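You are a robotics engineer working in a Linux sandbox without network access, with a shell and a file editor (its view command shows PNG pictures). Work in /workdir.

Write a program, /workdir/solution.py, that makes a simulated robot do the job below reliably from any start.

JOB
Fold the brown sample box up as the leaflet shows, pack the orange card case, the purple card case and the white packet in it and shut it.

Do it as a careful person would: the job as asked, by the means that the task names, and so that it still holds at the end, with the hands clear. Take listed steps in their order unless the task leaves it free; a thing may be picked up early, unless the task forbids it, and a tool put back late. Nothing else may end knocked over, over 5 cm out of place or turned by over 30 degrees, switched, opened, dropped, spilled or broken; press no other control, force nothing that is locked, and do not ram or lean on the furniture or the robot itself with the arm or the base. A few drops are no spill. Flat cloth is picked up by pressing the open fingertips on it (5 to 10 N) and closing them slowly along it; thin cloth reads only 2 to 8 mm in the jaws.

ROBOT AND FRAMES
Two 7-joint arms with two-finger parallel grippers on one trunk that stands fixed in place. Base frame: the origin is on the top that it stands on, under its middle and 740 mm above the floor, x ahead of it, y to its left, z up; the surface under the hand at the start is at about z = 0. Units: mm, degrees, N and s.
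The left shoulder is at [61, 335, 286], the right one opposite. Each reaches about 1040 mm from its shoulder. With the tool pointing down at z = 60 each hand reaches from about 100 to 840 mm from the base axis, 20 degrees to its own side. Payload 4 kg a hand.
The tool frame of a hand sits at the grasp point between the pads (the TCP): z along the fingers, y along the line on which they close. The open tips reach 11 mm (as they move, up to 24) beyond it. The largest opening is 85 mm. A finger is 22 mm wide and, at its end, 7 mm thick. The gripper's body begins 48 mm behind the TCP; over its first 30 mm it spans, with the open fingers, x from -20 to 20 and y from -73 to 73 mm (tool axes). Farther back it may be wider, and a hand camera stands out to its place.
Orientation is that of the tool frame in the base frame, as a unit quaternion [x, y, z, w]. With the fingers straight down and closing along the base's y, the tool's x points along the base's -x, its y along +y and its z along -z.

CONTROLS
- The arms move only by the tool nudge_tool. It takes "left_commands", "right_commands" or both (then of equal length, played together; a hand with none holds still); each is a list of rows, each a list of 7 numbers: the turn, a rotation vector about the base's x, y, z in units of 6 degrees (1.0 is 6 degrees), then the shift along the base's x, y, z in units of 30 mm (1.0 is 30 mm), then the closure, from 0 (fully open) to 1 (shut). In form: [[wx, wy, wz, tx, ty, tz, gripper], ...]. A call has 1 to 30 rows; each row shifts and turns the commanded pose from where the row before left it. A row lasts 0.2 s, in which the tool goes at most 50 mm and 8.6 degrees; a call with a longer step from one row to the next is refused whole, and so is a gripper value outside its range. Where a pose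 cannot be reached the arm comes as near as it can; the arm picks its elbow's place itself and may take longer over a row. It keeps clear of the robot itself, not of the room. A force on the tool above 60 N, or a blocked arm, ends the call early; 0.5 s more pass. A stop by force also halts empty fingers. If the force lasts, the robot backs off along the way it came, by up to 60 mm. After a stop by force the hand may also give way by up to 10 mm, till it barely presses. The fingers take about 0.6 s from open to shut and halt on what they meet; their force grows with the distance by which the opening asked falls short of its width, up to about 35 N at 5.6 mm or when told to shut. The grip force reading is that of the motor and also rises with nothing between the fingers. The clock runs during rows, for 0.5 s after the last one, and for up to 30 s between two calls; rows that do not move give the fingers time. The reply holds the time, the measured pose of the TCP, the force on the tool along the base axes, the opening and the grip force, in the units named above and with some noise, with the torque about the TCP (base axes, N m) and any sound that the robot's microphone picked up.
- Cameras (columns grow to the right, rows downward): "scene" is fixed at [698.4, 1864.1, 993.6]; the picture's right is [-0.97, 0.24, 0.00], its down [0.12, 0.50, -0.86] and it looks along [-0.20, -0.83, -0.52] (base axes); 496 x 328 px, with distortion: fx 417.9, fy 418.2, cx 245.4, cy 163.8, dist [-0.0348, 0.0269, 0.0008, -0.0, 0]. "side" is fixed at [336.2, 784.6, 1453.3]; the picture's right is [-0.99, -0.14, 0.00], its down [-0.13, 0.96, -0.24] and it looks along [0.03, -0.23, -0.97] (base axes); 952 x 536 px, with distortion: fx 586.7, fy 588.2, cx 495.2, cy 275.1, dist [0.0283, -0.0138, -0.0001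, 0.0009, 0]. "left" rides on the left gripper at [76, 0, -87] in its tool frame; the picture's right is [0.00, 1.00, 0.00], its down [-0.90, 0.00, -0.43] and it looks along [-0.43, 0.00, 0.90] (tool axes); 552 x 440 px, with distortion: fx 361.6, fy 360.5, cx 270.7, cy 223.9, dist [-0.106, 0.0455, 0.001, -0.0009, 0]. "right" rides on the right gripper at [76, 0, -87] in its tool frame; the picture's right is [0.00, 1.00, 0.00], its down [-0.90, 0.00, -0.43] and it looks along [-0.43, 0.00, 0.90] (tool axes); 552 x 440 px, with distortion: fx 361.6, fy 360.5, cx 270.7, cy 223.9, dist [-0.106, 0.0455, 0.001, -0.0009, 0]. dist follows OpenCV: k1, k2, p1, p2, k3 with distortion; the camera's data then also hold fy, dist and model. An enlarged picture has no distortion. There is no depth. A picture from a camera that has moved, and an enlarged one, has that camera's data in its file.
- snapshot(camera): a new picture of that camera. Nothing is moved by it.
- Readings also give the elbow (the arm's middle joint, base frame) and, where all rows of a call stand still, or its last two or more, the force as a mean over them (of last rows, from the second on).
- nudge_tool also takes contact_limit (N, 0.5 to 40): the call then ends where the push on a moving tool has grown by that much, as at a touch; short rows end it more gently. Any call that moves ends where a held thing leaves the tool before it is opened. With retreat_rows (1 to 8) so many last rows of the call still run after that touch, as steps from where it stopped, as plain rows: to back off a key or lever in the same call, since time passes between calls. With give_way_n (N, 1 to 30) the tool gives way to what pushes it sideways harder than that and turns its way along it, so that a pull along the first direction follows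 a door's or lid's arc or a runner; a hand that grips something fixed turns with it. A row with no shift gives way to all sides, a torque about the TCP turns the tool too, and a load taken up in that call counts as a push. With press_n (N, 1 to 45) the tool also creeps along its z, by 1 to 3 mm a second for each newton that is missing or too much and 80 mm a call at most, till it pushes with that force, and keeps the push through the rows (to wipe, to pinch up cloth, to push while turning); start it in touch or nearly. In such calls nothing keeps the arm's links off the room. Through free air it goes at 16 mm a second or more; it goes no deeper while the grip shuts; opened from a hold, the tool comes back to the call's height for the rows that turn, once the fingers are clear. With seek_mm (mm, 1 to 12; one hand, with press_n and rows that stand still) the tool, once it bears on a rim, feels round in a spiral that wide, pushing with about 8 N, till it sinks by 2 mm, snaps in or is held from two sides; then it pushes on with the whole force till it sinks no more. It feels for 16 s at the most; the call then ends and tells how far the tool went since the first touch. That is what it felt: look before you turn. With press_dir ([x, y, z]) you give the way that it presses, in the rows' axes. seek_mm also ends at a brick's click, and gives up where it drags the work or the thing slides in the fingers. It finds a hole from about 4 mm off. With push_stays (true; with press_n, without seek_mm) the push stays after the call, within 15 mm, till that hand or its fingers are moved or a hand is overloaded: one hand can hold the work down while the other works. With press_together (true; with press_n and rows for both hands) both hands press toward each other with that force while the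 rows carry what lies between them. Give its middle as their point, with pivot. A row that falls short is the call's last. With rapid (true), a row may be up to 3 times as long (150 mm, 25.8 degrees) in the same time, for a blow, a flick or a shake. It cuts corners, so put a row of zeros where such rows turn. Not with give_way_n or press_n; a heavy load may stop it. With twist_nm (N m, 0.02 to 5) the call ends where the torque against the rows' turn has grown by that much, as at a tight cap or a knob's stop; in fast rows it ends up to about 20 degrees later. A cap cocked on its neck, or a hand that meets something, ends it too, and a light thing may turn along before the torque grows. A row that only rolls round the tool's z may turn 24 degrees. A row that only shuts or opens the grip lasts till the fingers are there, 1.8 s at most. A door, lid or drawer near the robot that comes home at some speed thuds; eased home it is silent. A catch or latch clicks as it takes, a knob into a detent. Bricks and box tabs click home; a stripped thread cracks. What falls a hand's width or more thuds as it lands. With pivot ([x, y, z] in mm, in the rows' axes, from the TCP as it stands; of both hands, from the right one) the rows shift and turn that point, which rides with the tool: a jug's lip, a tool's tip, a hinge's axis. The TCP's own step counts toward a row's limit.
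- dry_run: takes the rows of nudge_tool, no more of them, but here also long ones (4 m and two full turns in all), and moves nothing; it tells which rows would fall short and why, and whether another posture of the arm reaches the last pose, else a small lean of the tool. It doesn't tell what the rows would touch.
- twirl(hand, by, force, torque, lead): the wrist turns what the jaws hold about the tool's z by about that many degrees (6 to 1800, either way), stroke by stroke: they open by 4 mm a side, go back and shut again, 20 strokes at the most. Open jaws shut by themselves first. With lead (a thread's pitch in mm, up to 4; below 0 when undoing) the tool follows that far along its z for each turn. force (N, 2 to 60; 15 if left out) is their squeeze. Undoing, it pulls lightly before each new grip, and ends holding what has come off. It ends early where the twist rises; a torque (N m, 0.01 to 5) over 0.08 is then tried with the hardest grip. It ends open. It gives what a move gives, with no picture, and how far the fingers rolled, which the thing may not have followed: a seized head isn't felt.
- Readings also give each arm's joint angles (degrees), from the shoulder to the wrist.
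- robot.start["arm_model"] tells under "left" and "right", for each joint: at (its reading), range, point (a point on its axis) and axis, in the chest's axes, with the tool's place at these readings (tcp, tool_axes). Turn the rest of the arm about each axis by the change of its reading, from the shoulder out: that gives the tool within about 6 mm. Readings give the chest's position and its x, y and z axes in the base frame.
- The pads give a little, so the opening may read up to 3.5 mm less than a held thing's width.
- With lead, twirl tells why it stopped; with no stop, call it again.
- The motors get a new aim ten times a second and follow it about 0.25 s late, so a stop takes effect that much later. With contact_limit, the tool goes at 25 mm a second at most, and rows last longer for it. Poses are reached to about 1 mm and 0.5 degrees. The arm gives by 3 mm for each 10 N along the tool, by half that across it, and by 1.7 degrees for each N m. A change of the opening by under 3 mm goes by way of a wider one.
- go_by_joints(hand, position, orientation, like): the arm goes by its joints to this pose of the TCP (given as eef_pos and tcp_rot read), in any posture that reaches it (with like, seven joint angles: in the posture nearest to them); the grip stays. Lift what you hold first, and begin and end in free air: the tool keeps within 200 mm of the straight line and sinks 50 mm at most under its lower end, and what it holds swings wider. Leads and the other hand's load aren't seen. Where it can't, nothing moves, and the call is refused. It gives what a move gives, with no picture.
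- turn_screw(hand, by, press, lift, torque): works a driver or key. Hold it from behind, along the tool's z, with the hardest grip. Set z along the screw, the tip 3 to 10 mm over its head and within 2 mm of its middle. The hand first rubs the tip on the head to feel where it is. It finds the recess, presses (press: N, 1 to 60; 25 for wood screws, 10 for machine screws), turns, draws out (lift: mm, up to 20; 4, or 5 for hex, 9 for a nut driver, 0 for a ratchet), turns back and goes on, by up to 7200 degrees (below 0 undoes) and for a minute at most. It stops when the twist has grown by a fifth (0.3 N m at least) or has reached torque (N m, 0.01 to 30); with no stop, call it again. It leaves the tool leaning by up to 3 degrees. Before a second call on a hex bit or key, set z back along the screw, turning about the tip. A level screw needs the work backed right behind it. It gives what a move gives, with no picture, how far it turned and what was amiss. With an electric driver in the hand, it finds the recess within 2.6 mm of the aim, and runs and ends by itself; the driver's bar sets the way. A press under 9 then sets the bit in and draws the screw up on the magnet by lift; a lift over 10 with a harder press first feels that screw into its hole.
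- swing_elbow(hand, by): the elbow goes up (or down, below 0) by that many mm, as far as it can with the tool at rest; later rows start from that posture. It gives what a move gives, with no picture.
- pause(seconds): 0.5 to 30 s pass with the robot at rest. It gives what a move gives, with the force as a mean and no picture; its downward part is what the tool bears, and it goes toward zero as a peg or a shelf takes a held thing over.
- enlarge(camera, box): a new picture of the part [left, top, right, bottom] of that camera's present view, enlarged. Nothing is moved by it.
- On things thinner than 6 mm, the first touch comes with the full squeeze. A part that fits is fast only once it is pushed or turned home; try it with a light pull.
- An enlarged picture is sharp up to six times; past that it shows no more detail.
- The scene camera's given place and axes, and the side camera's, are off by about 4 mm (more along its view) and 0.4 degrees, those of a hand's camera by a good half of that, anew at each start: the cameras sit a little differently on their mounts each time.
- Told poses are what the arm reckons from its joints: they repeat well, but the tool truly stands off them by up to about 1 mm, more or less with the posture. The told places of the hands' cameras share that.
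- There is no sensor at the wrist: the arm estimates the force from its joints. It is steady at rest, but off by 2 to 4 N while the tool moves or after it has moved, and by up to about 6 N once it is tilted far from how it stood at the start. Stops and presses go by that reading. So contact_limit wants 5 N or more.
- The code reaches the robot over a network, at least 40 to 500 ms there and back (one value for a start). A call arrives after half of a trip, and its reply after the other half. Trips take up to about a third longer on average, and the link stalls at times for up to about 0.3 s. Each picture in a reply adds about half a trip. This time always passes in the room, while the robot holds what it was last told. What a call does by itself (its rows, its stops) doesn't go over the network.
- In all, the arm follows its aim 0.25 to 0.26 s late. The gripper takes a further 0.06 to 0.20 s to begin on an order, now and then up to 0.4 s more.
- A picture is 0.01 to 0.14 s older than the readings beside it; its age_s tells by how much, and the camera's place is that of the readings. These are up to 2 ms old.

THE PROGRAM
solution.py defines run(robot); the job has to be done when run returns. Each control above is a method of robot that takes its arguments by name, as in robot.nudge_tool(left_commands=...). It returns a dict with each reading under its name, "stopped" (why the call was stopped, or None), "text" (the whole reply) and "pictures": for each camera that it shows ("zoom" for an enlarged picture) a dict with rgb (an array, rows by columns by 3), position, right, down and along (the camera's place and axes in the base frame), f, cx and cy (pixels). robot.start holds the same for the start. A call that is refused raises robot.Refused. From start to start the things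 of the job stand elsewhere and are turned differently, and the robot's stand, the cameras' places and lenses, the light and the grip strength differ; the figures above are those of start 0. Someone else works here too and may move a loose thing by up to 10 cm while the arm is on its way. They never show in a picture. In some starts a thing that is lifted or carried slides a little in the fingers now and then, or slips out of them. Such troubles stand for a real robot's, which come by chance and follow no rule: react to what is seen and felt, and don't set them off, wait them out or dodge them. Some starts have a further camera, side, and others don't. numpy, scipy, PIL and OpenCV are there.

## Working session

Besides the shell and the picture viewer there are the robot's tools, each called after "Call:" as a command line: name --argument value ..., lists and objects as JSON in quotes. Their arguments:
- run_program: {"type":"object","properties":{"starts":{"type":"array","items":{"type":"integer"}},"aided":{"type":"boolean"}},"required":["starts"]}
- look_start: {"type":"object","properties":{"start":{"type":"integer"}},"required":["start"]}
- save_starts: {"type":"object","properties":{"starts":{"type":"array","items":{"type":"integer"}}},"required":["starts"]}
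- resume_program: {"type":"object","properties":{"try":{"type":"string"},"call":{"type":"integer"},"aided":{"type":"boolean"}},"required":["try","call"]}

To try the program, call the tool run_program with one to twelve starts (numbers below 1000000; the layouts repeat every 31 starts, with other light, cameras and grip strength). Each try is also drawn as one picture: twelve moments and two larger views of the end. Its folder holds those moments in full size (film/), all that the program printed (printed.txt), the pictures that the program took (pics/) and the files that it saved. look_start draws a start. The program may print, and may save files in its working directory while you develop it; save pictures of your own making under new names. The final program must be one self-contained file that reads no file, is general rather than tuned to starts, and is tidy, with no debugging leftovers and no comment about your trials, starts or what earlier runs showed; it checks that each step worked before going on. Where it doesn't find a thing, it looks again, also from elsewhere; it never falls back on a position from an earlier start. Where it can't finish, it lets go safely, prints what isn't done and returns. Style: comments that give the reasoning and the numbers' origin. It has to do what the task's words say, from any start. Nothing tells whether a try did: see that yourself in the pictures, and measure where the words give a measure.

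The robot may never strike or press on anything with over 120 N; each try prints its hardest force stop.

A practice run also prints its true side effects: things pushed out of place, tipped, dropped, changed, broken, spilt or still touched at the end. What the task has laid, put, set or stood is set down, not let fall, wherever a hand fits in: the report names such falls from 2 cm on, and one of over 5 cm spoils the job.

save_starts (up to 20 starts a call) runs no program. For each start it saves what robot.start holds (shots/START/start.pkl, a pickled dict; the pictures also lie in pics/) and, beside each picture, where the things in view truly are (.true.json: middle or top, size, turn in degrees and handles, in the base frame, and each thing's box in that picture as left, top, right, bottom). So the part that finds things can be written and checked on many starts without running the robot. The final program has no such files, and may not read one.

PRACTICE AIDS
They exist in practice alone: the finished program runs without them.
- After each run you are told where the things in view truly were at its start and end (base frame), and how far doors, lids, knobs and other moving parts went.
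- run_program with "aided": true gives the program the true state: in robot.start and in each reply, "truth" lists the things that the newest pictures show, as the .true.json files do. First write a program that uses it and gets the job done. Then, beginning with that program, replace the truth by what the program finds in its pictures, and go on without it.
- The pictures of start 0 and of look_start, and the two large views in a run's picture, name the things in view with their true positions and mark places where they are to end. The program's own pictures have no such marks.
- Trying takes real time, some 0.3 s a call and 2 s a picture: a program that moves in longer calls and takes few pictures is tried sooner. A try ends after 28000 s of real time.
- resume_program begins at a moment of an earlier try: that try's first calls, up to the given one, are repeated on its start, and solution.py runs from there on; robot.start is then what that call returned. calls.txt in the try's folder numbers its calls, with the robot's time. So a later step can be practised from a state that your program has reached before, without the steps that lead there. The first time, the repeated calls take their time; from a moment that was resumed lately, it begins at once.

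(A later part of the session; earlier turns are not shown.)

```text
The box is folded, packed and shut.

start 358: the program ran to its end; ended at 1340 s after 737 calls; force stops 0; side effects: none; picture: runs/106_start358/film.png
truly, at the start (base frame, mm): brown sample box middle [257.0, 14.0, 2.0], turned 168.0 degrees; orange card case middle [498.0, -320.0, 9.0], turned -63.0 degrees; brown sample box inside top [257.0, 12.0, 3.0], turned 168.0 degrees; purple card case middle [380.0, -473.0, 9.0], turned 141.0 degrees; white packet middle [295.0, -392.0, 10.0], turned -14.0 degrees; brown sample box left side middle [398.0, -17.0, 2.0], turned to 0.0 degrees (shut 90.0, open 0.0); brown sample box left front ear middle [418.0, 78.0, 2.0], turned to -0.0 degrees (shut 90.0, open 0.0); brown sample box left back ear middle [378.0, -108.0, 2.0], turned to 0.0 degrees (shut 90.0, open 0.0); brown sample box left lid wing middle [348.0, -196.0, 2.0], turned to 0.0 degrees (shut 90.0, open 0.0); brown sample box front wall middle [277.0, 106.0, 2.0], turned to -0.0 degrees (shut 90.0, open 0.0); brown sample box wall top middle [283.0, 131.0, 2.0], turned to -0.0 degrees (shut 90.0, open 0.0); brown sample box inner wall middle [288.0, 156.0, 2.0], turned to -0.0 degrees (shut 90.0, open 0.0); brown sample box back wall middle [237.0, -78.0, 2.0], turned to -0.0 degrees (shut 90.0, open 0.0)
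truly, at the end (base frame, mm): brown sample box middle [385.0, 41.0, 2.0], turned -176.0 degrees; orange card case middle [448.0, 56.0, 12.0], turned 4.0 degrees; brown sample box inside top [385.0, 39.0, 3.0], turned -176.0 degrees; purple card case middle [323.0, 49.0, 12.0], turned -176.0 degrees; white packet middle [386.0, 45.0, 13.0], turned 5.0 degrees; brown sample box lid flap middle [392.0, -77.0, 178.0], turned to 61.0 degrees (shut 90.0, open 0.0); brown sample box lid middle [392.0, -75.0, 101.0], turned to 26.9 degrees (shut 90.0, open 0.0); brown sample box right lid wing middle [270.0, -67.0, 107.0], turned to 74.6 degrees (shut 90.0, open 0.0); brown sample box wall top middle [381.0, 109.0, 47.0], turned to 83.2 degrees (shut 90.0, open 0.0); brown sample box left lid wing middle [508.0, -52.0, 107.0], turned to 88.0 degrees (shut 90.0, open 0.0); brown sample box inner wall middle [381.0, 106.0, 25.0], turned to 95.8 degrees (shut 90.0, open 0.0); brown sample box front wall middle [380.0, 113.0, 24.0], turned to 89.4 degrees (shut 90.0, open 0.0); brown sample box left front ear middle [473.0, 115.0, 24.0], turned to 89.6 degrees (shut 90.0, open 0.0); brown sample box right front ear middle [287.0, 104.0, 25.0], turned to 89.6 degrees (shut 90.0, open 0.0); brown sample box back wall middle [390.0, -45.0, 19.0], turned to 49.7 degrees (shut 90.0, open 0.0); brown sample box left side middle [506.0, 48.0, 24.0], turned to 89.5 degrees (shut 90.0, open 0.0)
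truly, parts that move: brown sample box left side turns from 90 (shut) to 0 (open) degrees: 0 at the start, 0 to 147.8 on the way, 89.5 at the end; brown sample box left front ear turns from 90 (shut) to 0 (open) degrees: -0 at the start, -34.3 to 131.2 on the way, 89.6 at the end; brown sample box left back ear turns from 90 (shut) to 0 (open) degrees: 0 at the start, -34.3 to 142.2 on the way, 90.2 at the end; brown sample box left lid wing turns from 90 (shut) to 0 (open) degrees: 0 at the start, 0 to 88.4 on the way, 88 at the end; brown sample box front wall turns from 90 (shut) to 0 (open) degrees: -0 at the start, -0 to 90.6 on the way, 89.4 at the end; brown sample box wall top turns from 90 (shut) to 0 (open) degrees: -0 at the start, -0 to 87.4 on the way, 83.2 at the end; brown sample box inner wall turns from 90 (shut) to 0 (open) degrees: -0 at the start, -0 to 106.4 on the way, 95.8 at the end; brown sample box back wall turns from 90 (shut) to 0 (open) degrees: -0 at the start, -0.8 to 92 on the way, 49.7 at the end
Starting afresh, since the lid would not stay shut.
Not done: shutting it. Reason: the lid would not stay shut

start 363: the program ran to its end; ended at 721 s after 452 calls; force stops 0; side effects: none; picture: runs/106_start363/film.png
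truly, at the start (base frame, mm): brown sample box middle [235.0, -10.0, 2.0], turned 117.0 degrees; orange card case middle [422.0, -190.0, 9.0], turned 135.0 degrees; brown sample box inside top [233.0, -11.0, 3.0], turned 117.0 degrees; purple card case middle [270.0, -288.0, 9.0], turned -82.0 degrees; white packet middle [367.0, -338.0, 10.0], turned -137.0 degrees; brown sample box left front ear middle [386.0, -95.0, 2.0], turned to -0.0 degrees (shut 90.0, open 0.0); brown sample box wall top middle [342.0, 44.0, 2.0], turned to -0.0 degrees (shut 90.0, open 0.0); brown sample box front wall middle [319.0, 33.0, 2.0], turned to -0.0 degrees (shut 90.0, open 0.0); brown sample box inner wall middle [365.0, 56.0, 2.0], turned to -0.0 degrees (shut 90.0, open 0.0); brown sample box left side middle [300.0, -138.0, 2.0], turned to 0.0 degrees (shut 90.0, open 0.0); brown sample box left back ear middle [216.0, -180.0, 2.0], turned to 0.0 degrees (shut 90.0, open 0.0); brown sample box back wall middle [151.0, -52.0, 2.0], turned to -0.0 degrees (shut 90.0, open 0.0); brown sample box right front ear middle [256.0, 162.0, 2.0], turned to -0.0 degrees (shut 90.0, open 0.0); brown sample box right side middle [170.0, 119.0, 2.0], turned to 0.0 degrees (shut 90.0, open 0.0); brown sample box left lid wing middle [129.0, -213.0, 2.0], turned to 0.0 degrees (shut 90.0, open 0.0); brown sample box lid middle [71.0, -92.0, 2.0], turned to -0.0 degrees (shut 90.0, open 0.0)
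truly, at the end (base frame, mm): brown sample box middle [353.0, -150.0, 2.0], turned 77.0 degrees; orange card case middle [337.0, -212.0, 12.0], turned 78.0 degrees; brown sample box inside top [351.0, -150.0, 3.0], turned 77.0 degrees; purple card case middle [366.0, -88.0, 12.0], turned -102.0 degrees; white packet middle [348.0, -149.0, 13.0], turned -103.0 degrees; brown sample box wall top middle [420.0, -165.0, 47.0], turned to 88.2 degrees (shut 90.0, open 0.0); brown sample box lid flap middle [412.0, -163.0, 28.0], turned to 85.0 degrees (shut 90.0, open 0.0); brown sample box inner wall middle [417.0, -164.0, 25.0], turned to 92.4 degrees (shut 90.0, open 0.0); brown sample box front wall middle [423.0, -166.0, 24.0], turned to 89.4 degrees (shut 90.0, open 0.0); brown sample box lid middle [346.0, -148.0, 46.0], turned to 93.0 degrees (shut 90.0, open 0.0); brown sample box back wall middle [282.0, -134.0, 24.0], turned to 87.1 degrees (shut 90.0, open 0.0); brown sample box right front ear middle [440.0, -74.0, 24.0], turned to 89.6 degrees (shut 90.0, open 0.0); brown sample box left front ear middle [399.0, -256.0, 24.0], turned to 89.6 degrees (shut 90.0, open 0.0); brown sample box right back ear middle [307.0, -41.0, 24.0], turned to 89.4 degrees (shut 90.0, open 0.0); brown sample box left back ear middle [265.0, -229.0, 24.0], turned to 89.4 degrees (shut 90.0, open 0.0); brown sample box right lid wing middle [375.0, -34.0, 29.0], turned to 87.6 degrees (shut 90.0, open 0.0)
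truly, parts that move: brown sample box left front ear turns from 90 (shut) to 0 (open) degrees: -0 at the start, -31.8 to 135.3 on the way, 89.6 at the end; brown sample box wall top turns from 90 (shut) to 0 (open) degrees: -0 at the start, -0 to 88.2 on the way, 88.2 at the end; brown sample box front wall turns from 90 (shut) to 0 (open) degrees: -0 at the start, -0 to 90.5 on the way, 89.4 at the end; brown sample box inner wall turns from 90 (shut) to 0 (open) degrees: -0 at the start, -0 to 107.1 on the way, 92.4 at the end; brown sample box left side turns from 90 (shut) to 0 (open) degrees: 0 at the start, 0 to 147.1 on the way, 89.8 at the end; brown sample box left back ear turns from 90 (shut) to 0 (open) degrees: 0 at the start, -31.8 to 143.7 on the way, 89.4 at the end; brown sample box back wall turns from 90 (shut) to 0 (open) degrees: -0 at the start, -0.1 to 90.6 on the way, 87.1 at the end; brown sample box right front ear turns from 90 (shut) to 0 (open) degrees: -0 at the start, -33.5 to 135.5 on the way, 89.6 at the end
The box is folded, packed and shut.

start 364: the program ran to its end; ended at 750 s after 411 calls; force stops 0; side effects: none; picture: runs/106_start364/film.png
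truly, at the start (base frame, mm): brown sample box middle [251.0, -15.0, 2.0], turned 117.0 degrees; orange card case middle [395.0, -396.0, 9.0], turned -160.0 degrees; brown sample box inside top [249.0, -15.0, 3.0], turned 117.0 degrees; purple card case middle [296.0, -271.0, 9.0], turned -81.0 degrees; white packet middle [190.0, -434.0, 10.0], turned -133.0 degrees; brown sample box left front ear middle [403.0, -98.0, 2.0], turned to -0.0 degrees (shut 90.0, open 0.0); brown sample box inner wall middle [380.0, 53.0, 2.0], turned to -0.0 degrees (shut 90.0, open 0.0); brown sample box wall top middle [357.0, 41.0, 2.0], turned to -0.0 degrees (shut 90.0, open 0.0); brown sample box front wall middle [334.0, 29.0, 2.0], turned to -0.0 degrees (shut 90.0, open 0.0); brown sample box left side middle [317.0, -142.0, 2.0], turned to 0.0 degrees (shut 90.0, open 0.0); brown sample box right front ear middle [270.0, 158.0, 2.0], turned to -0.0 degrees (shut 90.0, open 0.0); brown sample box left back ear middle [234.0, -185.0, 2.0], turned to 0.0 degrees (shut 90.0, open 0.0)
truly, at the end (base frame, mm): brown sample box middle [356.0, -151.0, 2.0], turned 77.0 degrees; orange card case middle [339.0, -211.0, 12.0], turned -103.0 degrees; brown sample box inside top [355.0, -150.0, 3.0], turned 77.0 degrees; purple card case middle [368.0, -90.0, 12.0], turned -104.0 degrees; white packet middle [349.0, -153.0, 13.0], turned -104.0 degrees; brown sample box wall top middle [423.0, -166.0, 47.0], turned to 88.3 degrees (shut 90.0, open 0.0); brown sample box lid flap middle [415.0, -165.0, 28.0], turned to 85.5 degrees (shut 90.0, open 0.0); brown sample box inner wall middle [419.0, -166.0, 25.0], turned to 91.7 degrees (shut 90.0, open 0.0); brown sample box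 front wall middle [426.0, -167.0, 24.0], turned to 89.4 degrees (shut 90.0, open 0.0); brown sample box lid middle [349.0, -149.0, 46.0], turned to 93.1 degrees (shut 90.0, open 0.0); brown sample box back wall middle [285.0, -134.0, 24.0], turned to 87.2 degrees (shut 90.0, open 0.0); brown sample box left front ear middle [401.0, -257.0, 24.0], turned to 89.6 degrees (shut 90.0, open 0.0); brown sample box right front ear middle [444.0, -76.0, 24.0], turned to 89.6 degrees (shut 90.0, open 0.0); brown sample box left back ear middle [267.0, -228.0, 24.0], turned to 89.4 degrees (shut 90.0, open 0.0); brown sample box right back ear middle [312.0, -41.0, 24.0], turned to 89.3 degrees (shut 90.0, open 0.0); brown sample box left lid wing middle [325.0, -264.0, 29.0], turned to 87.6 degrees (shut 90.0, open 0.0)
truly, parts that move: brown sample box left front ear turns from 90 (shut) to 0 (open) degrees: -0 at the start, -25.9 to 109.6 on the way, 89.6 at the end; brown sample box inner wall turns from 90 (shut) to 0 (open) degrees: -0 at the start, -0 to 106.2 on the way, 91.7 at the end; brown sample box wall top turns from 90 (shut) to 0 (open) degrees: -0 at the start, -0 to 88.3 on the way, 88.3 at the end; brown sample box front wall turns from 90 (shut) to 0 (open) degrees: -0 at the start, -0 to 90.6 on the way, 89.4 at the end; brown sample box left side turns from 90 (shut) to 0 (open) degrees: 0 at the start, 0 to 146.4 on the way, 89.8 at the end; brown sample box right front ear turns from 90 (shut) to 0 (open) degrees: -0 at the start, -35.2 to 134.1 on the way, 89.6 at the end; brown sample box left back ear turns from 90 (shut) to 0 (open) degrees: 0 at the start, -25.9 to 152.6 on the way, 89.4 at the end; brown sample box back wall turns from 90 (shut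) to 0 (open) degrees: -0 at the start, -0.3 to 90.7 on the way, 87.2 at the end
The box is folded, packed and shut.

start 367: the program ran to its end; ended at 1285 s after 728 calls; force stops 3, the hardest at 72 N; side effects: none; picture: runs/106_start367/film.png
truly, at the start (base frame, mm): brown sample box middle [218.0, 77.0, 2.0], turned 172.0 degrees; orange card case middle [474.0, -4.0, 9.0], turned -36.0 degrees; brown sample box inside top [218.0, 76.0, 3.0], turned 172.0 degrees; purple card case middle [365.0, -264.0, 9.0], turned -152.0 degrees; white packet middle [483.0, -217.0, 10.0], turned -101.0 degrees; brown sample box left front ear middle [375.0, 152.0, 2.0], turned to -0.0 degrees (shut 90.0, open 0.0); brown sample box left side middle [361.0, 57.0, 2.0], turned to 0.0 degrees (shut 90.0, open 0.0); brown sample box left back ear middle [347.0, -36.0, 2.0], turned to 0.0 degrees (shut 90.0, open 0.0); brown sample box front wall middle [232.0, 171.0, 2.0], turned to -0.0 degrees (shut 90.0, open 0.0); brown sample box wall top middle [236.0, 196.0, 2.0], turned to -0.0 degrees (shut 90.0, open 0.0); brown sample box left lid wing middle [324.0, -126.0, 2.0], turned to 0.0 degrees (shut 90.0, open 0.0); brown sample box inner wall middle [239.0, 221.0, 2.0], turned to -0.0 degrees (shut 90.0, open 0.0); brown sample box back wall middle [205.0, -16.0, 2.0], turned to -0.0 degrees (shut 90.0, open 0.0); brown sample box lid flap middle [180.0, -188.0, 2.0], turned to 0.0 degrees (shut 90.0, open 0.0); brown sample box lid middle [192.0, -104.0, 2.0], turned to -0.0 degrees (shut 90.0, open 0.0)
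truly, at the end (base frame, mm): brown sample box middle [338.0, 94.0, 2.0], turned 175.0 degrees; orange card case middle [402.0, 100.0, 12.0], turned -7.0 degrees; brown sample box inside top [338.0, 93.0, 3.0], turned 175.0 degrees; purple card case middle [265.0, 114.0, 12.0], turned -5.0 degrees; white packet middle [326.0, 81.0, 13.0], turned 0.0 degrees; brown sample box lid flap middle [326.0, -39.0, 160.0], turned to 59.6 degrees (shut 90.0, open 0.0); brown sample box lid middle [326.0, -35.0, 83.0], turned to 52.9 degrees (shut 90.0, open 0.0); brown sample box wall top middle [345.0, 163.0, 47.0], turned to 82.2 degrees (shut 90.0, open 0.0); brown sample box left lid wing middle [448.0, -31.0, 90.0], turned to 77.0 degrees (shut 90.0, open 0.0); brown sample box right lid wing middle [206.0, -9.0, 90.0], turned to 72.4 degrees (shut 90.0, open 0.0); brown sample box inner wall middle [344.0, 159.0, 25.0], turned to 96.8 degrees (shut 90.0, open 0.0); brown sample box front wall middle [345.0, 166.0, 24.0], turned to 89.4 degrees (shut 90.0, open 0.0); brown sample box back wall middle [330.0, 2.0, 10.0], turned to 22.5 degrees (shut 90.0, open 0.0); brown sample box right front ear middle [252.0, 171.0, 25.0], turned to 89.6 degrees (shut 90.0, open 0.0); brown sample box left front ear middle [438.0, 154.0, 25.0], turned to 89.6 degrees (shut 90.0, open 0.0); brown sample box left back ear middle [428.0, 18.0, 25.0], turned to 90.8 degrees (shut 90.0, open 0.0)
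truly, parts that move: brown sample box left front ear turns from 90 (shut) to 0 (open) degrees: -0 at the start, -33.4 to 132.6 on the way, 89.6 at the end; brown sample box left side turns from 90 (shut) to 0 (open) degrees: 0 at the start, 0 to 146.8 on the way, 88.8 at the end; brown sample box left back ear turns from 90 (shut) to 0 (open) degrees: 0 at the start, -33.5 to 142.9 on the way, 90.8 at the end; brown sample box front wall turns from 90 (shut) to 0 (open) degrees: -0 at the start, -0 to 90.6 on the way, 89.4 at the end; brown sample box wall top turns from 90 (shut) to 0 (open) degrees: -0 at the start, -0 to 87.4 on the way, 82.2 at the end; brown sample box left lid wing turns from 90 (shut) to 0 (open) degrees: 0 at the start, 0 to 109.3 on the way, 77 at the end; brown sample box inner wall turns from 90 (shut) to 0 (open) degrees: -0 at the start, -0 to 106.8 on the way, 96.8 at the end; brown sample box back wall turns from 90 (shut) to 0 (open) degrees: -0 at the start, -0.7 to 91.9 on the way, 22.5 at the end
Starting afresh, since the lid would not stay shut.
Not done: shutting it. Reason: the lid would not stay shut

start 369: the program ran to its end; ended at 652 s after 432 calls; force stops 0; side effects: none; picture: runs/106_start369/film.png
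truly, at the start (base frame, mm): brown sample box middle [239.0, -81.0, 2.0], turned 117.0 degrees; orange card case middle [469.0, -233.0, 9.0], turned -144.0 degrees; brown sample box inside top [238.0, -82.0, 3.0], turned 117.0 degrees; purple card case middle [360.0, -511.0, 9.0], turned -70.0 degrees; white packet middle [311.0, -341.0, 10.0], turned -132.0 degrees; brown sample box wall top middle [346.0, -26.0, 2.0], turned to -0.0 degrees (shut 90.0, open 0.0); brown sample box inner wall middle [369.0, -15.0, 2.0], turned to -0.0 degrees (shut 90.0, open 0.0); brown sample box front wall middle [323.0, -38.0, 2.0], turned to -0.0 degrees (shut 90.0, open 0.0); brown sample box left front ear middle [391.0, -165.0, 2.0], turned to -0.0 degrees (shut 90.0, open 0.0); brown sample box left side middle [305.0, -209.0, 2.0], turned to 0.0 degrees (shut 90.0, open 0.0); brown sample box right front ear middle [260.0, 91.0, 2.0], turned to -0.0 degrees (shut 90.0, open 0.0); brown sample box right side middle [174.0, 47.0, 2.0], turned to 0.0 degrees (shut 90.0, open 0.0); brown sample box back wall middle [155.0, -124.0, 2.0], turned to -0.0 degrees (shut 90.0, open 0.0); brown sample box left back ear middle [221.0, -252.0, 2.0], turned to 0.0 degrees (shut 90.0, open 0.0); brown sample box right back ear middle [90.0, 5.0, 2.0], turned to 0.0 degrees (shut 90.0, open 0.0); brown sample box lid middle [76.0, -164.0, 2.0], turned to -0.0 degrees (shut 90.0, open 0.0)
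truly, at the end (base frame, mm): brown sample box middle [354.0, -151.0, 2.0], turned 77.0 degrees; orange card case middle [338.0, -212.0, 12.0], turned -104.0 degrees; brown sample box inside top [352.0, -150.0, 3.0], turned 77.0 degrees; purple card case middle [366.0, -90.0, 12.0], turned -103.0 degrees; white packet middle [349.0, -149.0, 13.0], turned -103.0 degrees; brown sample box wall top middle [421.0, -167.0, 47.0], turned to 87.9 degrees (shut 90.0, open 0.0); brown sample box lid flap middle [413.0, -165.0, 28.0], turned to 85.1 degrees (shut 90.0, open 0.0); brown sample box inner wall middle [417.0, -166.0, 25.0], turned to 92.6 degrees (shut 90.0, open 0.0); brown sample box front wall middle [424.0, -167.0, 24.0], turned to 89.4 degrees (shut 90.0, open 0.0); brown sample box lid middle [347.0, -149.0, 46.0], turned to 92.9 degrees (shut 90.0, open 0.0); brown sample box back wall middle [283.0, -134.0, 24.0], turned to 87.1 degrees (shut 90.0, open 0.0); brown sample box right front ear middle [442.0, -76.0, 24.0], turned to 89.6 degrees (shut 90.0, open 0.0); brown sample box left front ear middle [399.0, -257.0, 24.0], turned to 89.6 degrees (shut 90.0, open 0.0); brown sample box right back ear middle [310.0, -41.0, 24.0], turned to 89.3 degrees (shut 90.0, open 0.0); brown sample box left back ear middle [265.0, -228.0, 24.0], turned to 89.4 degrees (shut 90.0, open 0.0); brown sample box right lid wing middle [377.0, -35.0, 29.0], turned to 87.7 degrees (shut 90.0, open 0.0)
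truly, parts that move: brown sample box wall top turns from 90 (shut) to 0 (open) degrees: -0 at the start, -0 to 87.9 on the way, 87.9 at the end; brown sample box inner wall turns from 90 (shut) to 0 (open) degrees: -0 at the start, -0 to 106.6 on the way, 92.6 at the end; brown sample box front wall turns from 90 (shut) to 0 (open) degrees: -0 at the start, -0 to 90.6 on the way, 89.4 at the end; brown sample box left front ear turns from 90 (shut) to 0 (open) degrees: -0 at the start, -28.3 to 107 on the way, 89.6 at the end; brown sample box left side turns from 90 (shut) to 0 (open) degrees: 0 at the start, 0 to 146.9 on the way, 90 at the end; brown sample box right front ear turns from 90 (shut) to 0 (open) degrees: -0 at the start, -32.6 to 143 on the way, 89.6 at the end; brown sample box right side turns from 90 (shut) to 0 (open) degrees: 0 at the start, 0 to 147.7 on the way, 89.2 at the end; brown sample box back wall turns from 90 (shut) to 0 (open) degrees: -0 at the start, -0.2 to 90.7 on the way, 87.1 at the end
The box is folded, packed and shut.

start 371: the program ran to its end; ended at 763 s after 502 calls; force stops 0; side effects: none; picture: runs/106_start371/film.png
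truly, at the start (base frame, mm): brown sample box middle [160.0, 96.0, 2.0], turned 107.0 degrees; orange card case middle [351.0, -188.0, 9.0], turned -143.0 degrees; brown sample box inside top [158.0, 95.0, 3.0], turned 107.0 degrees; purple card case middle [250.0, -137.0, 9.0], turned 141.0 degrees; white packet middle [122.0, -188.0, 10.0], turned 121.0 degrees; brown sample box inner wall middle [299.0, 139.0, 2.0], turned to -0.0 degrees (shut 90.0, open 0.0); brown sample box wall top middle [274.0, 131.0, 2.0], turned to -0.0 degrees (shut 90.0, open 0.0); brown sample box front wall middle [250.0, 124.0, 2.0], turned to -0.0 degrees (shut 90.0, open 0.0); brown sample box left front ear middle [295.0, -13.0, 2.0], turned to -0.0 degrees (shut 90.0, open 0.0); brown sample box right front ear middle [209.0, 262.0, 2.0], turned to -0.0 degrees (shut 90.0, open 0.0); brown sample box left side middle [203.0, -42.0, 2.0], turned to 0.0 degrees (shut 90.0, open 0.0)
truly, at the end (base frame, mm): brown sample box middle [398.0, -115.0, 2.0], turned 87.0 degrees; orange card case middle [388.0, -179.0, 12.0], turned -93.0 degrees; brown sample box inside top [396.0, -114.0, 3.0], turned 87.0 degrees; purple card case middle [400.0, -52.0, 12.0], turned 88.0 degrees; white packet middle [393.0, -114.0, 13.0], turned 87.0 degrees; brown sample box wall top middle [466.0, -118.0, 47.0], turned to 88.6 degrees (shut 90.0, open 0.0); brown sample box lid flap middle [458.0, -117.0, 28.0], turned to 86.3 degrees (shut 90.0, open 0.0); brown sample box inner wall middle [462.0, -117.0, 25.0], turned to 90.7 degrees (shut 90.0, open 0.0); brown sample box front wall middle [469.0, -118.0, 24.0], turned to 89.4 degrees (shut 90.0, open 0.0); brown sample box lid middle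 [390.0, -114.0, 46.0], turned to 93.0 degrees (shut 90.0, open 0.0); brown sample box back wall middle [325.0, -111.0, 24.0], turned to 87.1 degrees (shut 90.0, open 0.0); brown sample box right front ear middle [470.0, -25.0, 24.0], turned to 89.6 degrees (shut 90.0, open 0.0); brown sample box left front ear middle [462.0, -210.0, 24.0], turned to 89.6 degrees (shut 90.0, open 0.0); brown sample box right back ear middle [334.0, -15.0, 24.0], turned to 89.3 degrees (shut 90.0, open 0.0); brown sample box left back ear middle [325.0, -207.0, 24.0], turned to 89.4 degrees (shut 90.0, open 0.0); brown sample box left lid wing middle [388.0, -232.0, 29.0], turned to 87.7 degrees (shut 90.0, open 0.0)
truly, parts that move: brown sample box inner wall turns from 90 (shut) to 0 (open) degrees: -0 at the start, -0 to 101.7 on the way, 90.7 at the end; brown sample box wall top turns from 90 (shut) to 0 (open) degrees: -0 at the start, -0 to 89 on the way, 88.6 at the end; brown sample box front wall turns from 90 (shut) to 0 (open) degrees: -0 at the start, -0.8 to 90.6 on the way, 89.4 at the end; brown sample box left front ear turns from 90 (shut) to 0 (open) degrees: -0 at the start, -26.5 to 108.6 on the way, 89.6 at the end; brown sample box right front ear turns from 90 (shut) to 0 (open) degrees: -0 at the start, -34.3 to 142.4 on the way, 89.6 at the end; brown sample box left side turns from 90 (shut) to 0 (open) degrees: 0 at the start, 0 to 146.6 on the way, 90.3 at the end; brown sample box back wall turns from 90 (shut) to 0 (open) degrees: -0 at the start, -0.1 to 90.6 on the way, 87.1 at the end; brown sample box right side turns from 90 (shut) to 0 (open) degrees: 0 at the start, 0 to 147.9 on the way, 89.5 at the end
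Starting afresh, since no clear way for the left hand.
The box is folded, packed and shut.

start 372: the program ran to its end; ended at 619 s after 466 calls; force stops 0; side effects: none; picture: runs/106_start372/film.png
truly, at the start (base frame, mm): brown sample box middle [246.0, 448.0, 2.0], turned -115.0 degrees; orange card case middle [462.0, 703.0, 9.0], turned 139.0 degrees; brown sample box inside top [247.0, 447.0, 3.0], turned -115.0 degrees; purple card case middle [647.0, 401.0, 9.0], turned -30.0 degrees; white packet middle [598.0, 247.0, 10.0], turned -86.0 degrees; leaflet middle [349.0, -71.0, 133.0], turned -148.0 degrees; brown sample box left back ear middle [391.0, 539.0, 2.0], turned to 0.0 degrees (shut 90.0, open 0.0); brown sample box left lid wing middle [471.0, 492.0, 2.0], turned to 0.0 degrees (shut 90.0, open 0.0); brown sample box left side middle [306.0, 579.0, 2.0], turned to 0.0 degrees (shut 90.0, open 0.0); brown sample box left front ear middle [218.0, 619.0, 2.0], turned to -0.0 degrees (shut 90.0, open 0.0); brown sample box back wall middle [331.0, 409.0, 2.0], turned to -0.0 degrees (shut 90.0, open 0.0); brown sample box lid middle [412.0, 371.0, 2.0], turned to -0.0 degrees (shut 90.0, open 0.0); brown sample box right lid wing middle [359.0, 248.0, 2.0], turned to 0.0 degrees (shut 90.0, open 0.0); brown sample box lid flap middle [489.0, 336.0, 2.0], turned to 0.0 degrees (shut 90.0, open 0.0); brown sample box right back ear middle [270.0, 278.0, 2.0], turned to 0.0 degrees (shut 90.0, open 0.0); brown sample box front wall middle [160.0, 488.0, 2.0], turned to -0.0 degrees (shut 90.0, open 0.0)
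truly, at the end (base frame, mm): brown sample box middle [334.0, 345.0, 2.0], turned 144.0 degrees; orange card case middle [385.0, 304.0, 12.0], turned 144.0 degrees; brown sample box inside top [333.0, 344.0, 3.0], turned 144.0 degrees; purple card case middle [285.0, 380.0, 12.0], turned -36.0 degrees; white packet middle [330.0, 340.0, 13.0], turned -36.0 degrees; brown sample box wall top middle [375.0, 401.0, 47.0], turned to 88.4 degrees (shut 90.0, open 0.0); brown sample box lid flap middle [370.0, 394.0, 28.0], turned to 85.1 degrees (shut 90.0, open 0.0); brown sample box inner wall middle [373.0, 398.0, 25.0], turned to 92.1 degrees (shut 90.0, open 0.0); brown sample box lid middle [330.0, 340.0, 46.0], turned to 92.9 degrees (shut 90.0, open 0.0); brown sample box front wall middle [377.0, 403.0, 24.0], turned to 89.4 degrees (shut 90.0, open 0.0); brown sample box back wall middle [291.0, 287.0, 24.0], turned to 87.1 degrees (shut 90.0, open 0.0); brown sample box right front ear middle [299.0, 456.0, 24.0], turned to 89.6 degrees (shut 90.0, open 0.0); brown sample box left front ear middle [450.0, 346.0, 24.0], turned to 89.6 degrees (shut 90.0, open 0.0); brown sample box right back ear middle [216.0, 347.0, 24.0], turned to 89.3 degrees (shut 90.0, open 0.0); brown sample box left back ear middle [371.0, 233.0, 24.0], turned to 89.4 degrees (shut 90.0, open 0.0); brown sample box right lid wing middle [237.0, 411.0, 29.0], turned to 87.6 degrees (shut 90.0, open 0.0)
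truly, parts that move: brown sample box left back ear turns from 90 (shut) to 0 (open) degrees: 0 at the start, -35.8 to 171 on the way, 89.4 at the end; brown sample box left lid wing turns from 90 (shut) to 0 (open) degrees: 0 at the start, 0 to 88.4 on the way, 87.7 at the end; brown sample box left side turns from 90 (shut) to 0 (open) degrees: 0 at the start, 0 to 149.6 on the way, 90 at the end; brown sample box left front ear turns from 90 (shut) to 0 (open) degrees: -0 at the start, -35.8 to 144.7 on the way, 89.6 at the end; brown sample box back wall turns from 90 (shut) to 0 (open) degrees: -0 at the start, -0.2 to 90.7 on the way, 87.1 at the end; brown sample box lid turns from 90 (shut) to 0 (open) degrees: -0 at the start, -0.2 to 92.9 on the way, 92.9 at the end; brown sample box right lid wing turns from 90 (shut) to 0 (open) degrees: 0 at the start, 0 to 87.7 on the way, 87.6 at the end; brown sample box lid flap turns from 90 (shut) to 0 (open) degrees: 0 at the start, 0 to 96.3 on the way, 85.1 at the end
The box is folded, packed and shut.

start 373: the program ran to its end; ended at 739 s after 552 calls; force stops 0; side effects: none; picture: runs/106_start373/film.png
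truly, at the start (base frame, mm): brown sample box middle [267.0, 384.0, 2.0], turned -139.0 degrees; orange card case middle [437.0, 593.0, 9.0], turned -5.0 degrees; brown sample box inside top [268.0, 382.0, 3.0], turned -139.0 degrees; purple card case middle [682.0, 416.0, 9.0], turned 92.0 degrees; white packet middle [540.0, 437.0, 10.0], turned 100.0 degrees; leaflet middle [518.0, 50.0, 133.0], turned -133.0 degrees; brown sample box left side middle [375.0, 479.0, 2.0], turned to 0.0 degrees (shut 90.0, open 0.0); brown sample box left front ear middle [311.0, 551.0, 2.0], turned to -0.0 degrees (shut 90.0, open 0.0); brown sample box left back ear middle [436.0, 409.0, 2.0], turned to 0.0 degrees (shut 90.0, open 0.0); brown sample box right lid wing middle [289.0, 155.0, 2.0], turned to 0.0 degrees (shut 90.0, open 0.0); brown sample box left lid wing middle [490.0, 333.0, 2.0], turned to 0.0 degrees (shut 90.0, open 0.0); brown sample box lid flap middle [444.0, 183.0, 2.0], turned to 0.0 degrees (shut 90.0, open 0.0); brown sample box front wall middle [204.0, 454.0, 2.0], turned to -0.0 degrees (shut 90.0, open 0.0); brown sample box lid middle [388.0, 246.0, 2.0], turned to -0.0 degrees (shut 90.0, open 0.0); brown sample box wall top middle [187.0, 474.0, 2.0], turned to -0.0 degrees (shut 90.0, open 0.0); brown sample box inner wall middle [170.0, 493.0, 2.0], turned to -0.0 degrees (shut 90.0, open 0.0)
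truly, at the end (base frame, mm): brown sample box middle [337.0, 344.0, 2.0], turned 143.0 degrees; orange card case middle [385.0, 304.0, 12.0], turned 144.0 degrees; brown sample box inside top [336.0, 342.0, 3.0], turned 143.0 degrees; purple card case middle [285.0, 379.0, 12.0], turned -36.0 degrees; white packet middle [333.0, 339.0, 13.0], turned 143.0 degrees; brown sample box wall top middle [377.0, 399.0, 47.0], turned to 87.5 degrees (shut 90.0, open 0.0); brown sample box lid flap middle [373.0, 392.0, 28.0], turned to 85.3 degrees (shut 90.0, open 0.0); brown sample box inner wall middle [375.0, 396.0, 25.0], turned to 92.9 degrees (shut 90.0, open 0.0); brown sample box lid middle [332.0, 338.0, 46.0], turned to 92.9 degrees (shut 90.0, open 0.0); brown sample box front wall middle [379.0, 401.0, 24.0], turned to 89.4 degrees (shut 90.0, open 0.0); brown sample box back wall middle [293.0, 285.0, 24.0], turned to 87.1 degrees (shut 90.0, open 0.0); brown sample box right front ear middle [302.0, 454.0, 24.0], turned to 89.6 degrees (shut 90.0, open 0.0); brown sample box left front ear middle [452.0, 343.0, 24.0], turned to 89.6 degrees (shut 90.0, open 0.0); brown sample box left back ear middle [373.0, 231.0, 24.0], turned to 89.4 degrees (shut 90.0, open 0.0); brown sample box right back ear middle [218.0, 346.0, 24.0], turned to 89.3 degrees (shut 90.0, open 0.0); brown sample box right lid wing middle [240.0, 410.0, 30.0], turned to 87.7 degrees (shut 90.0, open 0.0)
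truly, parts that move: brown sample box left side turns from 90 (shut) to 0 (open) degrees: 0 at the start, 0 to 146.5 on the way, 89.8 at the end; brown sample box left front ear turns from 90 (shut) to 0 (open) degrees: -0 at the start, -33.2 to 144.6 on the way, 89.6 at the end; brown sample box left back ear turns from 90 (shut) to 0 (open) degrees: 0 at the start, -33.3 to 141.6 on the way, 89.4 at the end; brown sample box right lid wing turns from 90 (shut) to 0 (open) degrees: 0 at the start, 0 to 87.8 on the way, 87.7 at the end; brown sample box left lid wing turns from 90 (shut) to 0 (open) degrees: 0 at the start, 0 to 88.2 on the way, 87.8 at the end; brown sample box lid flap turns from 90 (shut) to 0 (open) degrees: 0 at the start, 0 to 97.8 on the way, 85.3 at the end; brown sample box front wall turns from 90 (shut) to 0 (open) degrees: -0 at the start, -0 to 90.6 on the way, 89.4 at the end; brown sample box lid turns from 90 (shut) to 0 (open) degrees: -0 at the start, -0.1 to 92.9 on the way, 92.9 at the end
The box is folded, packed and shut.

start 386: the program ran to its end; ended at 817 s after 516 calls; force stops 0; side effects: none; picture: runs/106_start386/film.png
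truly, at the start (base frame, mm): brown sample box middle [295.0, -395.0, 2.0], turned -49.0 degrees; orange card case middle [70.0, -191.0, 9.0], turned 7.0 degrees; brown sample box inside top [296.0, -394.0, 3.0], turned -49.0 degrees; purple card case middle [130.0, 12.0, 9.0], turned -136.0 degrees; white packet middle [213.0, -93.0, 10.0], turned -116.0 degrees; brown sample box right side middle [390.0, -504.0, 2.0], turned to 0.0 degrees (shut 90.0, open 0.0); brown sample box right back ear middle [460.0, -442.0, 2.0], turned to 0.0 degrees (shut 90.0, open 0.0); brown sample box right front ear middle [317.0, -568.0, 2.0], turned to -0.0 degrees (shut 90.0, open 0.0); brown sample box right lid wing middle [523.0, -373.0, 2.0], turned to 0.0 degrees (shut 90.0, open 0.0); brown sample box left lid wing middle [346.0, -172.0, 2.0], turned to 0.0 degrees (shut 90.0, open 0.0); brown sample box back wall middle [366.0, -333.0, 2.0], turned to -0.0 degrees (shut 90.0, open 0.0); brown sample box front wall middle [224.0, -458.0, 2.0], turned to -0.0 degrees (shut 90.0, open 0.0); brown sample box wall top middle [204.0, -475.0, 2.0], turned to -0.0 degrees (shut 90.0, open 0.0); brown sample box inner wall middle [185.0, -491.0, 2.0], turned to -0.0 degrees (shut 90.0, open 0.0); brown sample box lid middle [432.0, -274.0, 2.0], turned to -0.0 degrees (shut 90.0, open 0.0); brown sample box left back ear middle [270.0, -226.0, 2.0], turned to 0.0 degrees (shut 90.0, open 0.0)
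truly, at the end (base frame, mm): brown sample box middle [393.0, -257.0, 2.0], turned 174.0 degrees; orange card case middle [456.0, -266.0, 12.0], turned -6.0 degrees; brown sample box inside top [393.0, -259.0, 3.0], turned 174.0 degrees; purple card case middle [331.0, -252.0, 12.0], turned 174.0 degrees; white packet middle [392.0, -265.0, 13.0], turned 175.0 degrees; brown sample box wall top middle [400.0, -189.0, 47.0], turned to 87.0 degrees (shut 90.0, open 0.0); brown sample box lid flap middle [399.0, -197.0, 28.0], turned to 86.1 degrees (shut 90.0, open 0.0); brown sample box inner wall middle [400.0, -192.0, 25.0], turned to 92.6 degrees (shut 90.0, open 0.0); brown sample box lid middle [392.0, -264.0, 47.0], turned to 92.8 degrees (shut 90.0, open 0.0); brown sample box front wall middle [400.0, -185.0, 24.0], turned to 89.4 degrees (shut 90.0, open 0.0); brown sample box back wall middle [386.0, -329.0, 24.0], turned to 87.1 degrees (shut 90.0, open 0.0); brown sample box left front ear middle [493.0, -198.0, 24.0], turned to 89.6 degrees (shut 90.0, open 0.0); brown sample box right front ear middle [308.0, -179.0, 24.0], turned to 89.6 degrees (shut 90.0, open 0.0); brown sample box right back ear middle [290.0, -315.0, 24.0], turned to 89.4 degrees (shut 90.0, open 0.0); brown sample box left back ear middle [482.0, -335.0, 24.0], turned to 89.4 degrees (shut 90.0, open 0.0); brown sample box left lid wing middle [510.0, -273.0, 30.0], turned to 87.6 degrees (shut 90.0, open 0.0)
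truly, parts that move: brown sample box right side turns from 90 (shut) to 0 (open) degrees: 0 at the start, 0 to 148.2 on the way, 89.8 at the end; brown sample box right back ear turns from 90 (shut) to 0 (open) degrees: 0 at the start, -33.6 to 139.9 on the way, 89.4 at the end; brown sample box right front ear turns from 90 (shut) to 0 (open) degrees: -0 at the start, -33.5 to 144.3 on the way, 89.6 at the end; brown sample box right lid wing turns from 90 (shut) to 0 (open) degrees: 0 at the start, 0 to 88 on the way, 87.9 at the end; brown sample box left lid wing turns from 90 (shut) to 0 (open) degrees: 0 at the start, 0 to 88.3 on the way, 87.6 at the end; brown sample box back wall turns from 90 (shut) to 0 (open) degrees: -0 at the start, -0.2 to 90.7 on the way, 87.1 at the end; brown sample box front wall turns from 90 (shut) to 0 (open) degrees: -0 at the start, -0 to 90.6 on the way, 89.4 at the end; brown sample box wall top turns from 90 (shut) to 0 (open) degrees: -0 at the start, -0 to 87 on the way, 87 at the end
The box is folded, packed and shut.
```

```bash
cd /workdir; cp solution.py tmp/solution_final2.py; cp -r src tmp/src_final2; grep -n "^def closing_duet" -B62 -A62 solution.py; for s in 354 358 367; do echo == $s; grep -n -i "stop\|force" runs/106_start$s/calls.txt | head -8; tail -3 runs/106_start$s/calls.txt; done
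```

```text
1674-def raising_legs(folds, camera, lean):
1675-    """One hand's part in shutting the box: it raises the back wall, brings the lid over, and then
1676-    pins it beside its crease: lightly while the flap is bent against the lid's spring, then hard
1677-    enough to take that spring away. Till the wall stands, the fingers go slowly and keep to the lid's end.
1678-    Else the wall lags behind, and the lid bends over and jams its wings on the ears. So would a lid that is
1679-    still bent from an earlier try; that one is pushed beside its crease, as soon as the hand fits in there."""
1680-    wall, lid, low, axes = folds["back wall"], folds["lid"], lowered(folds), downward(camera, lean * Y)
1681-    far, near, bent = LID - 15, 70, np.clip(lid + 12, 14, low)
1682-    inmost = far if lid < 20 else 10
1683-
1684-    def raising(angle):
1685-        bend = np.interp(angle, (wall, 90), (lid, bent))
1686-        return behind_lid(angle, bend, np.interp(angle + bend + lean, (100, 125), (far, inmost)), axes)
1687-
1688-    touch = raising(wall).pushing(NO_PUSH)
1689-    beside = touch.shifted(28 * Y)          # beyond the flap, which overhangs the lid's end
1690-    rising = linked([(beside.lifted_to(max(HOVER, beside.tip[2]) + 25), 0), (beside, 25), (touch, 8)])
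1691-    rising += [raising(angle) for angle in np.arange(90, wall, -1.6)[::-1]]
1692-    rising += [behind_lid(90, angle, min(inmost, np.interp(angle, (38, 57), (far, 85))), axes) for angle in np.arange(57, bent, -1.6)[::-1]]
1693-    rising += between(rising[-1], behind_lid(90, max(57, bent), near, axes), 8)
1694-    over = behind_lid(90, low, near, axes)
1695-    pin = facing_pose(Box(0, 0, 0, {"back wall": 90, "lid": low}).on_panel("lid", (0, LID_CREASE + 10), 0), -Y, downward(camera))
1696-    pinning = linked([(over, 0), (over.shifted(8 * Z + 5 * Y), 5), (pin.shifted(14 * Z + 3 * Y), 14), (pin.shifted(3 * Z), 5), (pin.pushing(-8 * Z), 4)])
1697-    leaving = linked([(pin, 0), (pin.shifted(6 * Z), 4), (pin.shifted(50 * Z + 70 * Y), 25)])
1698-    return [rising, between(rising[-1], over, 4), pinning, between(pinning[-1], pin.pushing(-24 * Z), 4), leaving]
1699-
1700-
1701-def tucking_legs(folds, camera, lean):
1702-    """The other hand's part: it pins the front wall's outer edge, leaning out from under the flap, and
1703-    stays till the lid is so low that the box cannot shoot away. Then it tucks the flap in and presses the lid flush."""
1704-    def on_flap(lid, flap, force):
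1705-        """Pushed on its face, a flap that is little bent slips away and the lid goes down instead.
1706-        So the fingers' end first pushes on its edge, nearly in line with the lid."""
1707-        box = Box(0, 0, 0, {"back wall": 90, "lid": lid, "lid flap": flap})
1708-        slope = lid + flap - 90
1709-        leaning = np.interp(slope, (48, 76), (lean, 15))
1710-        axes, push = downward(camera, -leaning * Y), -force * box.placing("lid")[0][:, 1]
1711-        edge, face = box.on_panel("lid flap", [(0, FLAP_CREASE + FLAP), (0, FLAP_CREASE + FLAP - TIP_X)], 0)
1712-        return Pose.of_tip(edge, axes, push=push) if slope < leaning else facing_pose(face, Y, axes, push)
1713-
1714-    tuck = 105                              # the flap's edge clears the inner wall from 97 degrees on, and it lags by 8
1715-    hold = Pose.of_tip(np.array([0, -HALF_Y - 1, WALL + CARD]), downward(camera, -lean * Y))
1716-    low, rest = lowered(folds), min(folds["lid flap"], 75)
1717-    waiting = on_flap(low - 6, rest, 0).shifted(16 * Z - 20 * Y)
1718-    off = linked([(hold, 0), (hold.shifted(4 * Z), 5), (hold.shifted(6 * Z - 55 * Y), 15), (waiting, 25)])
1719-    touching = linked([(waiting, 0), (on_flap(low, rest, 0).shifted(8 * Z - 8 * Y), 12), (on_flap(low + 0.5, rest + 4, 2), 4)])
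1720-    bending = [on_flap(np.interp(flap, (60, tuck), (low, max(low, 66))), flap, 5) for flap in np.arange(tuck, rest + 6, -7)[::-1]]
1721-    tucks = [on_flap(lid, flap, 5) for lid, flap in ((70, tuck), (72, tuck), (74, tuck), (77, tuck - 2))]
1722-    free = tucks[-1].shifted(-13 * Y)
1723-    lid = pressing_pose(np.array([0, -47, WALL + CARD + 0.5]), free.axes)
1724-    tucking = linked([(bending[-1], 0), *((pose, 4) for pose in tucks), (free, 3), (free.shifted(45 * Z), 15),
1725-                      (lid.shifted(47 * Z), 15), (lid.shifted(32 * Z), 10), (lid.shifted(15 * Z), 4)])
1726-    flush, top = (pressing_pose(np.array([0, y, WALL + CARD + 0.5]), downward(camera)) for y in (-47, -68))
1727-    pressing = linked([(tucking[-1], 0), (flush, 3), (flush, 1), (flush.shifted(9 * Z), 5), (top.shifted(9 * Z), 12), (top.shifted(2 * Z), 5)])
1728-    pressing += linked([(pressing[-1], 0), (top.pushing(-24 * Z), 4), (top.shifted(3 * Z), 6), (top.shifted(50 * Z), 20)])
1729-    return [[hold], off, touching, bending, tucking, pressing]
1730-
1731-
1732-# Neither hand turns its knuckles toward the flap, which would catch in them.
1733-CLOSING_CAMERAS = (45, 90, 135, -45, -90, -135)
1734-
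1735-
1736:def closing_duet(folds):
1737-    return Duet("lid", folds, [raising_legs(folds, camera, lean) for lean in (18, 4) for camera in CLOSING_CAMERAS],
1738-                [tucking_legs(folds, camera, 42) for camera in CLOSING_CAMERAS], (0, 7, -27), {"back wall": 90, "lid": 57}, SHUT)
1739-
1740-
1741-def reopening_way(camera):
1742-    """The leaning fingers rise close before the front wall. A flap that has come down outside
1743-    it rides up on their flank, till the wings are free of the sides and the lid springs open."""
1744-    axes = downward(camera, -42 * Y)
1745-    edges = [Box(0, 0, 0, {"back wall": 90, "lid": lid, "lid flap": 47}).on_panel("lid flap", (0, FLAP_CREASE + FLAP)) for lid in range(86, 40, -3)]
1746-    arc = [facing_pose(edge + 9 * axes[:, 2], Y + Z, axes) for edge in edges]
1747-    beside = arc[0].shifted(-28 * Y)
1748-    return linked([(beside.lifted_to(HOVER), 0), (beside, 20), (arc[0], 7)]) + arc + between(arc[-1], arc[-1].shifted(-50 * Y), 20)
1749-
1750-
1751-# The leaflet's steps up to the packing.
1752-STEPS = ([functools.partial(side_stroke, side) for side in SIDES]
1753-         + [functools.partial(ear_stroke, side, "front") for side in SIDES] + [front_wall_stroke, roll_stroke]
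1754-         + [functools.partial(ear_stroke, side, "back") for side in SIDES] + [back_wall_stroke]
1755-         + [functools.partial(wing_stroke, side) for side in SIDES] + [flap_stroke])
1756-SHUT = {"back wall": 87, "lid": 93, "lid flap": 85}
1757-# How else the shutting may end: the flap outside the front wall or on top of it, or the lid sprung open.
1758-AJAR = [dict(zip(SHUT, angles)) for angles in ((86, 84, 25), (84, 73, 30), (88, 79, 88), (18, 33, 54), (50, 50, 40))]
1759-
1760-
1761-# ---------------------------------------------------------------- where to put things
1762-
1763-ROOMY = 12.0                     # a stroke with this score leaves enough margin for the arms' sway
1764-ENOUGH = 7.0                     # with this score it is still done where the box lies
1765-BLANK_MIDDLE = np.array([0.0, 60.0, 0.0])
1766-
1767-
1768-@functools.cache
1769-def tipped_tools(leans):
1770-    """Tools that close along a frame's x and lean in the plane of their pads."""
1771-    return [(downward(camera, lean * Y), 0.3 * abs(lean)) for camera in (90, -90) for lean in leans]
1772-
1773-
1774-def best_grip(hand, grips, frames, room, gap):
1775-    """Of grips (pose in a thing's frame, awkwardness), the roomiest for a thing that takes all
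1776-    these frames in turn. Returns its score and the grip."""
1777-    tcp, axes, awkward = (np.array(values) for values in zip(*[(grip.tcp, grip.axes, awkward) for grip, awkward in grips]))
1778-    tcp = np.stack([frame.point(tcp) for frame in frames], axis=1)
1779-    axes = np.stack([frame.axes @ axes for frame in frames], axis=1)
1780-    free = np.minimum(arm_posture(hand, tcp.reshape(-1, 3), axes.reshape(-1, 3, 3))[2].reshape(len(grips), -1).min(axis=1), AMPLE)
1781-    kept = free > 0
1782-    if not kept.any():
1783-        return free.max(), None
1784-    free[kept] = np.minimum(free[kept], room.gaps(arm_shape(hand, tcp[kept], axes[kept], gap)[0]).reshape(kept.sum(), -1).min(axis=1))
1785-    scores = rating(free, awkward)
1786-    return scores.max(), grips[scores.argmax()][0]
1787-
1788-
1789-def wall_grips(box):
1790-    """The pads on a standing side, low enough to hold it and with the knuckles above it."""
1791-    return [(Pose.of_tip(np.array([s * HALF_X, y, 16.0]), axes), awkward + 0.03 * abs(y))
1792-            for side, s in SIDES.items() if box.folds[side + " side"] > 40
1793-            for y in (-30, 0, 30) for axes, awkward in tipped_tools((0, -18, 18, -32, 32))]
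1794-
1795-
1796-@functools.cache
1797-def dragging_grips():
1798-    """The shut fingertips on the floor. They grip the card better than the table does (0.6 against
== 354
656 1246.9 s nudge_tool
657 1248.0 s swing_elbow
658 1249.2 s nudge_tool
== 358
735 1337.3 s nudge_tool
736 1338.6 s nudge_tool
737 1339.8 s swing_elbow
== 367
726 1276.2 s enlarge
727 1283.7 s nudge_tool
728 1285.0 s nudge_tool
```

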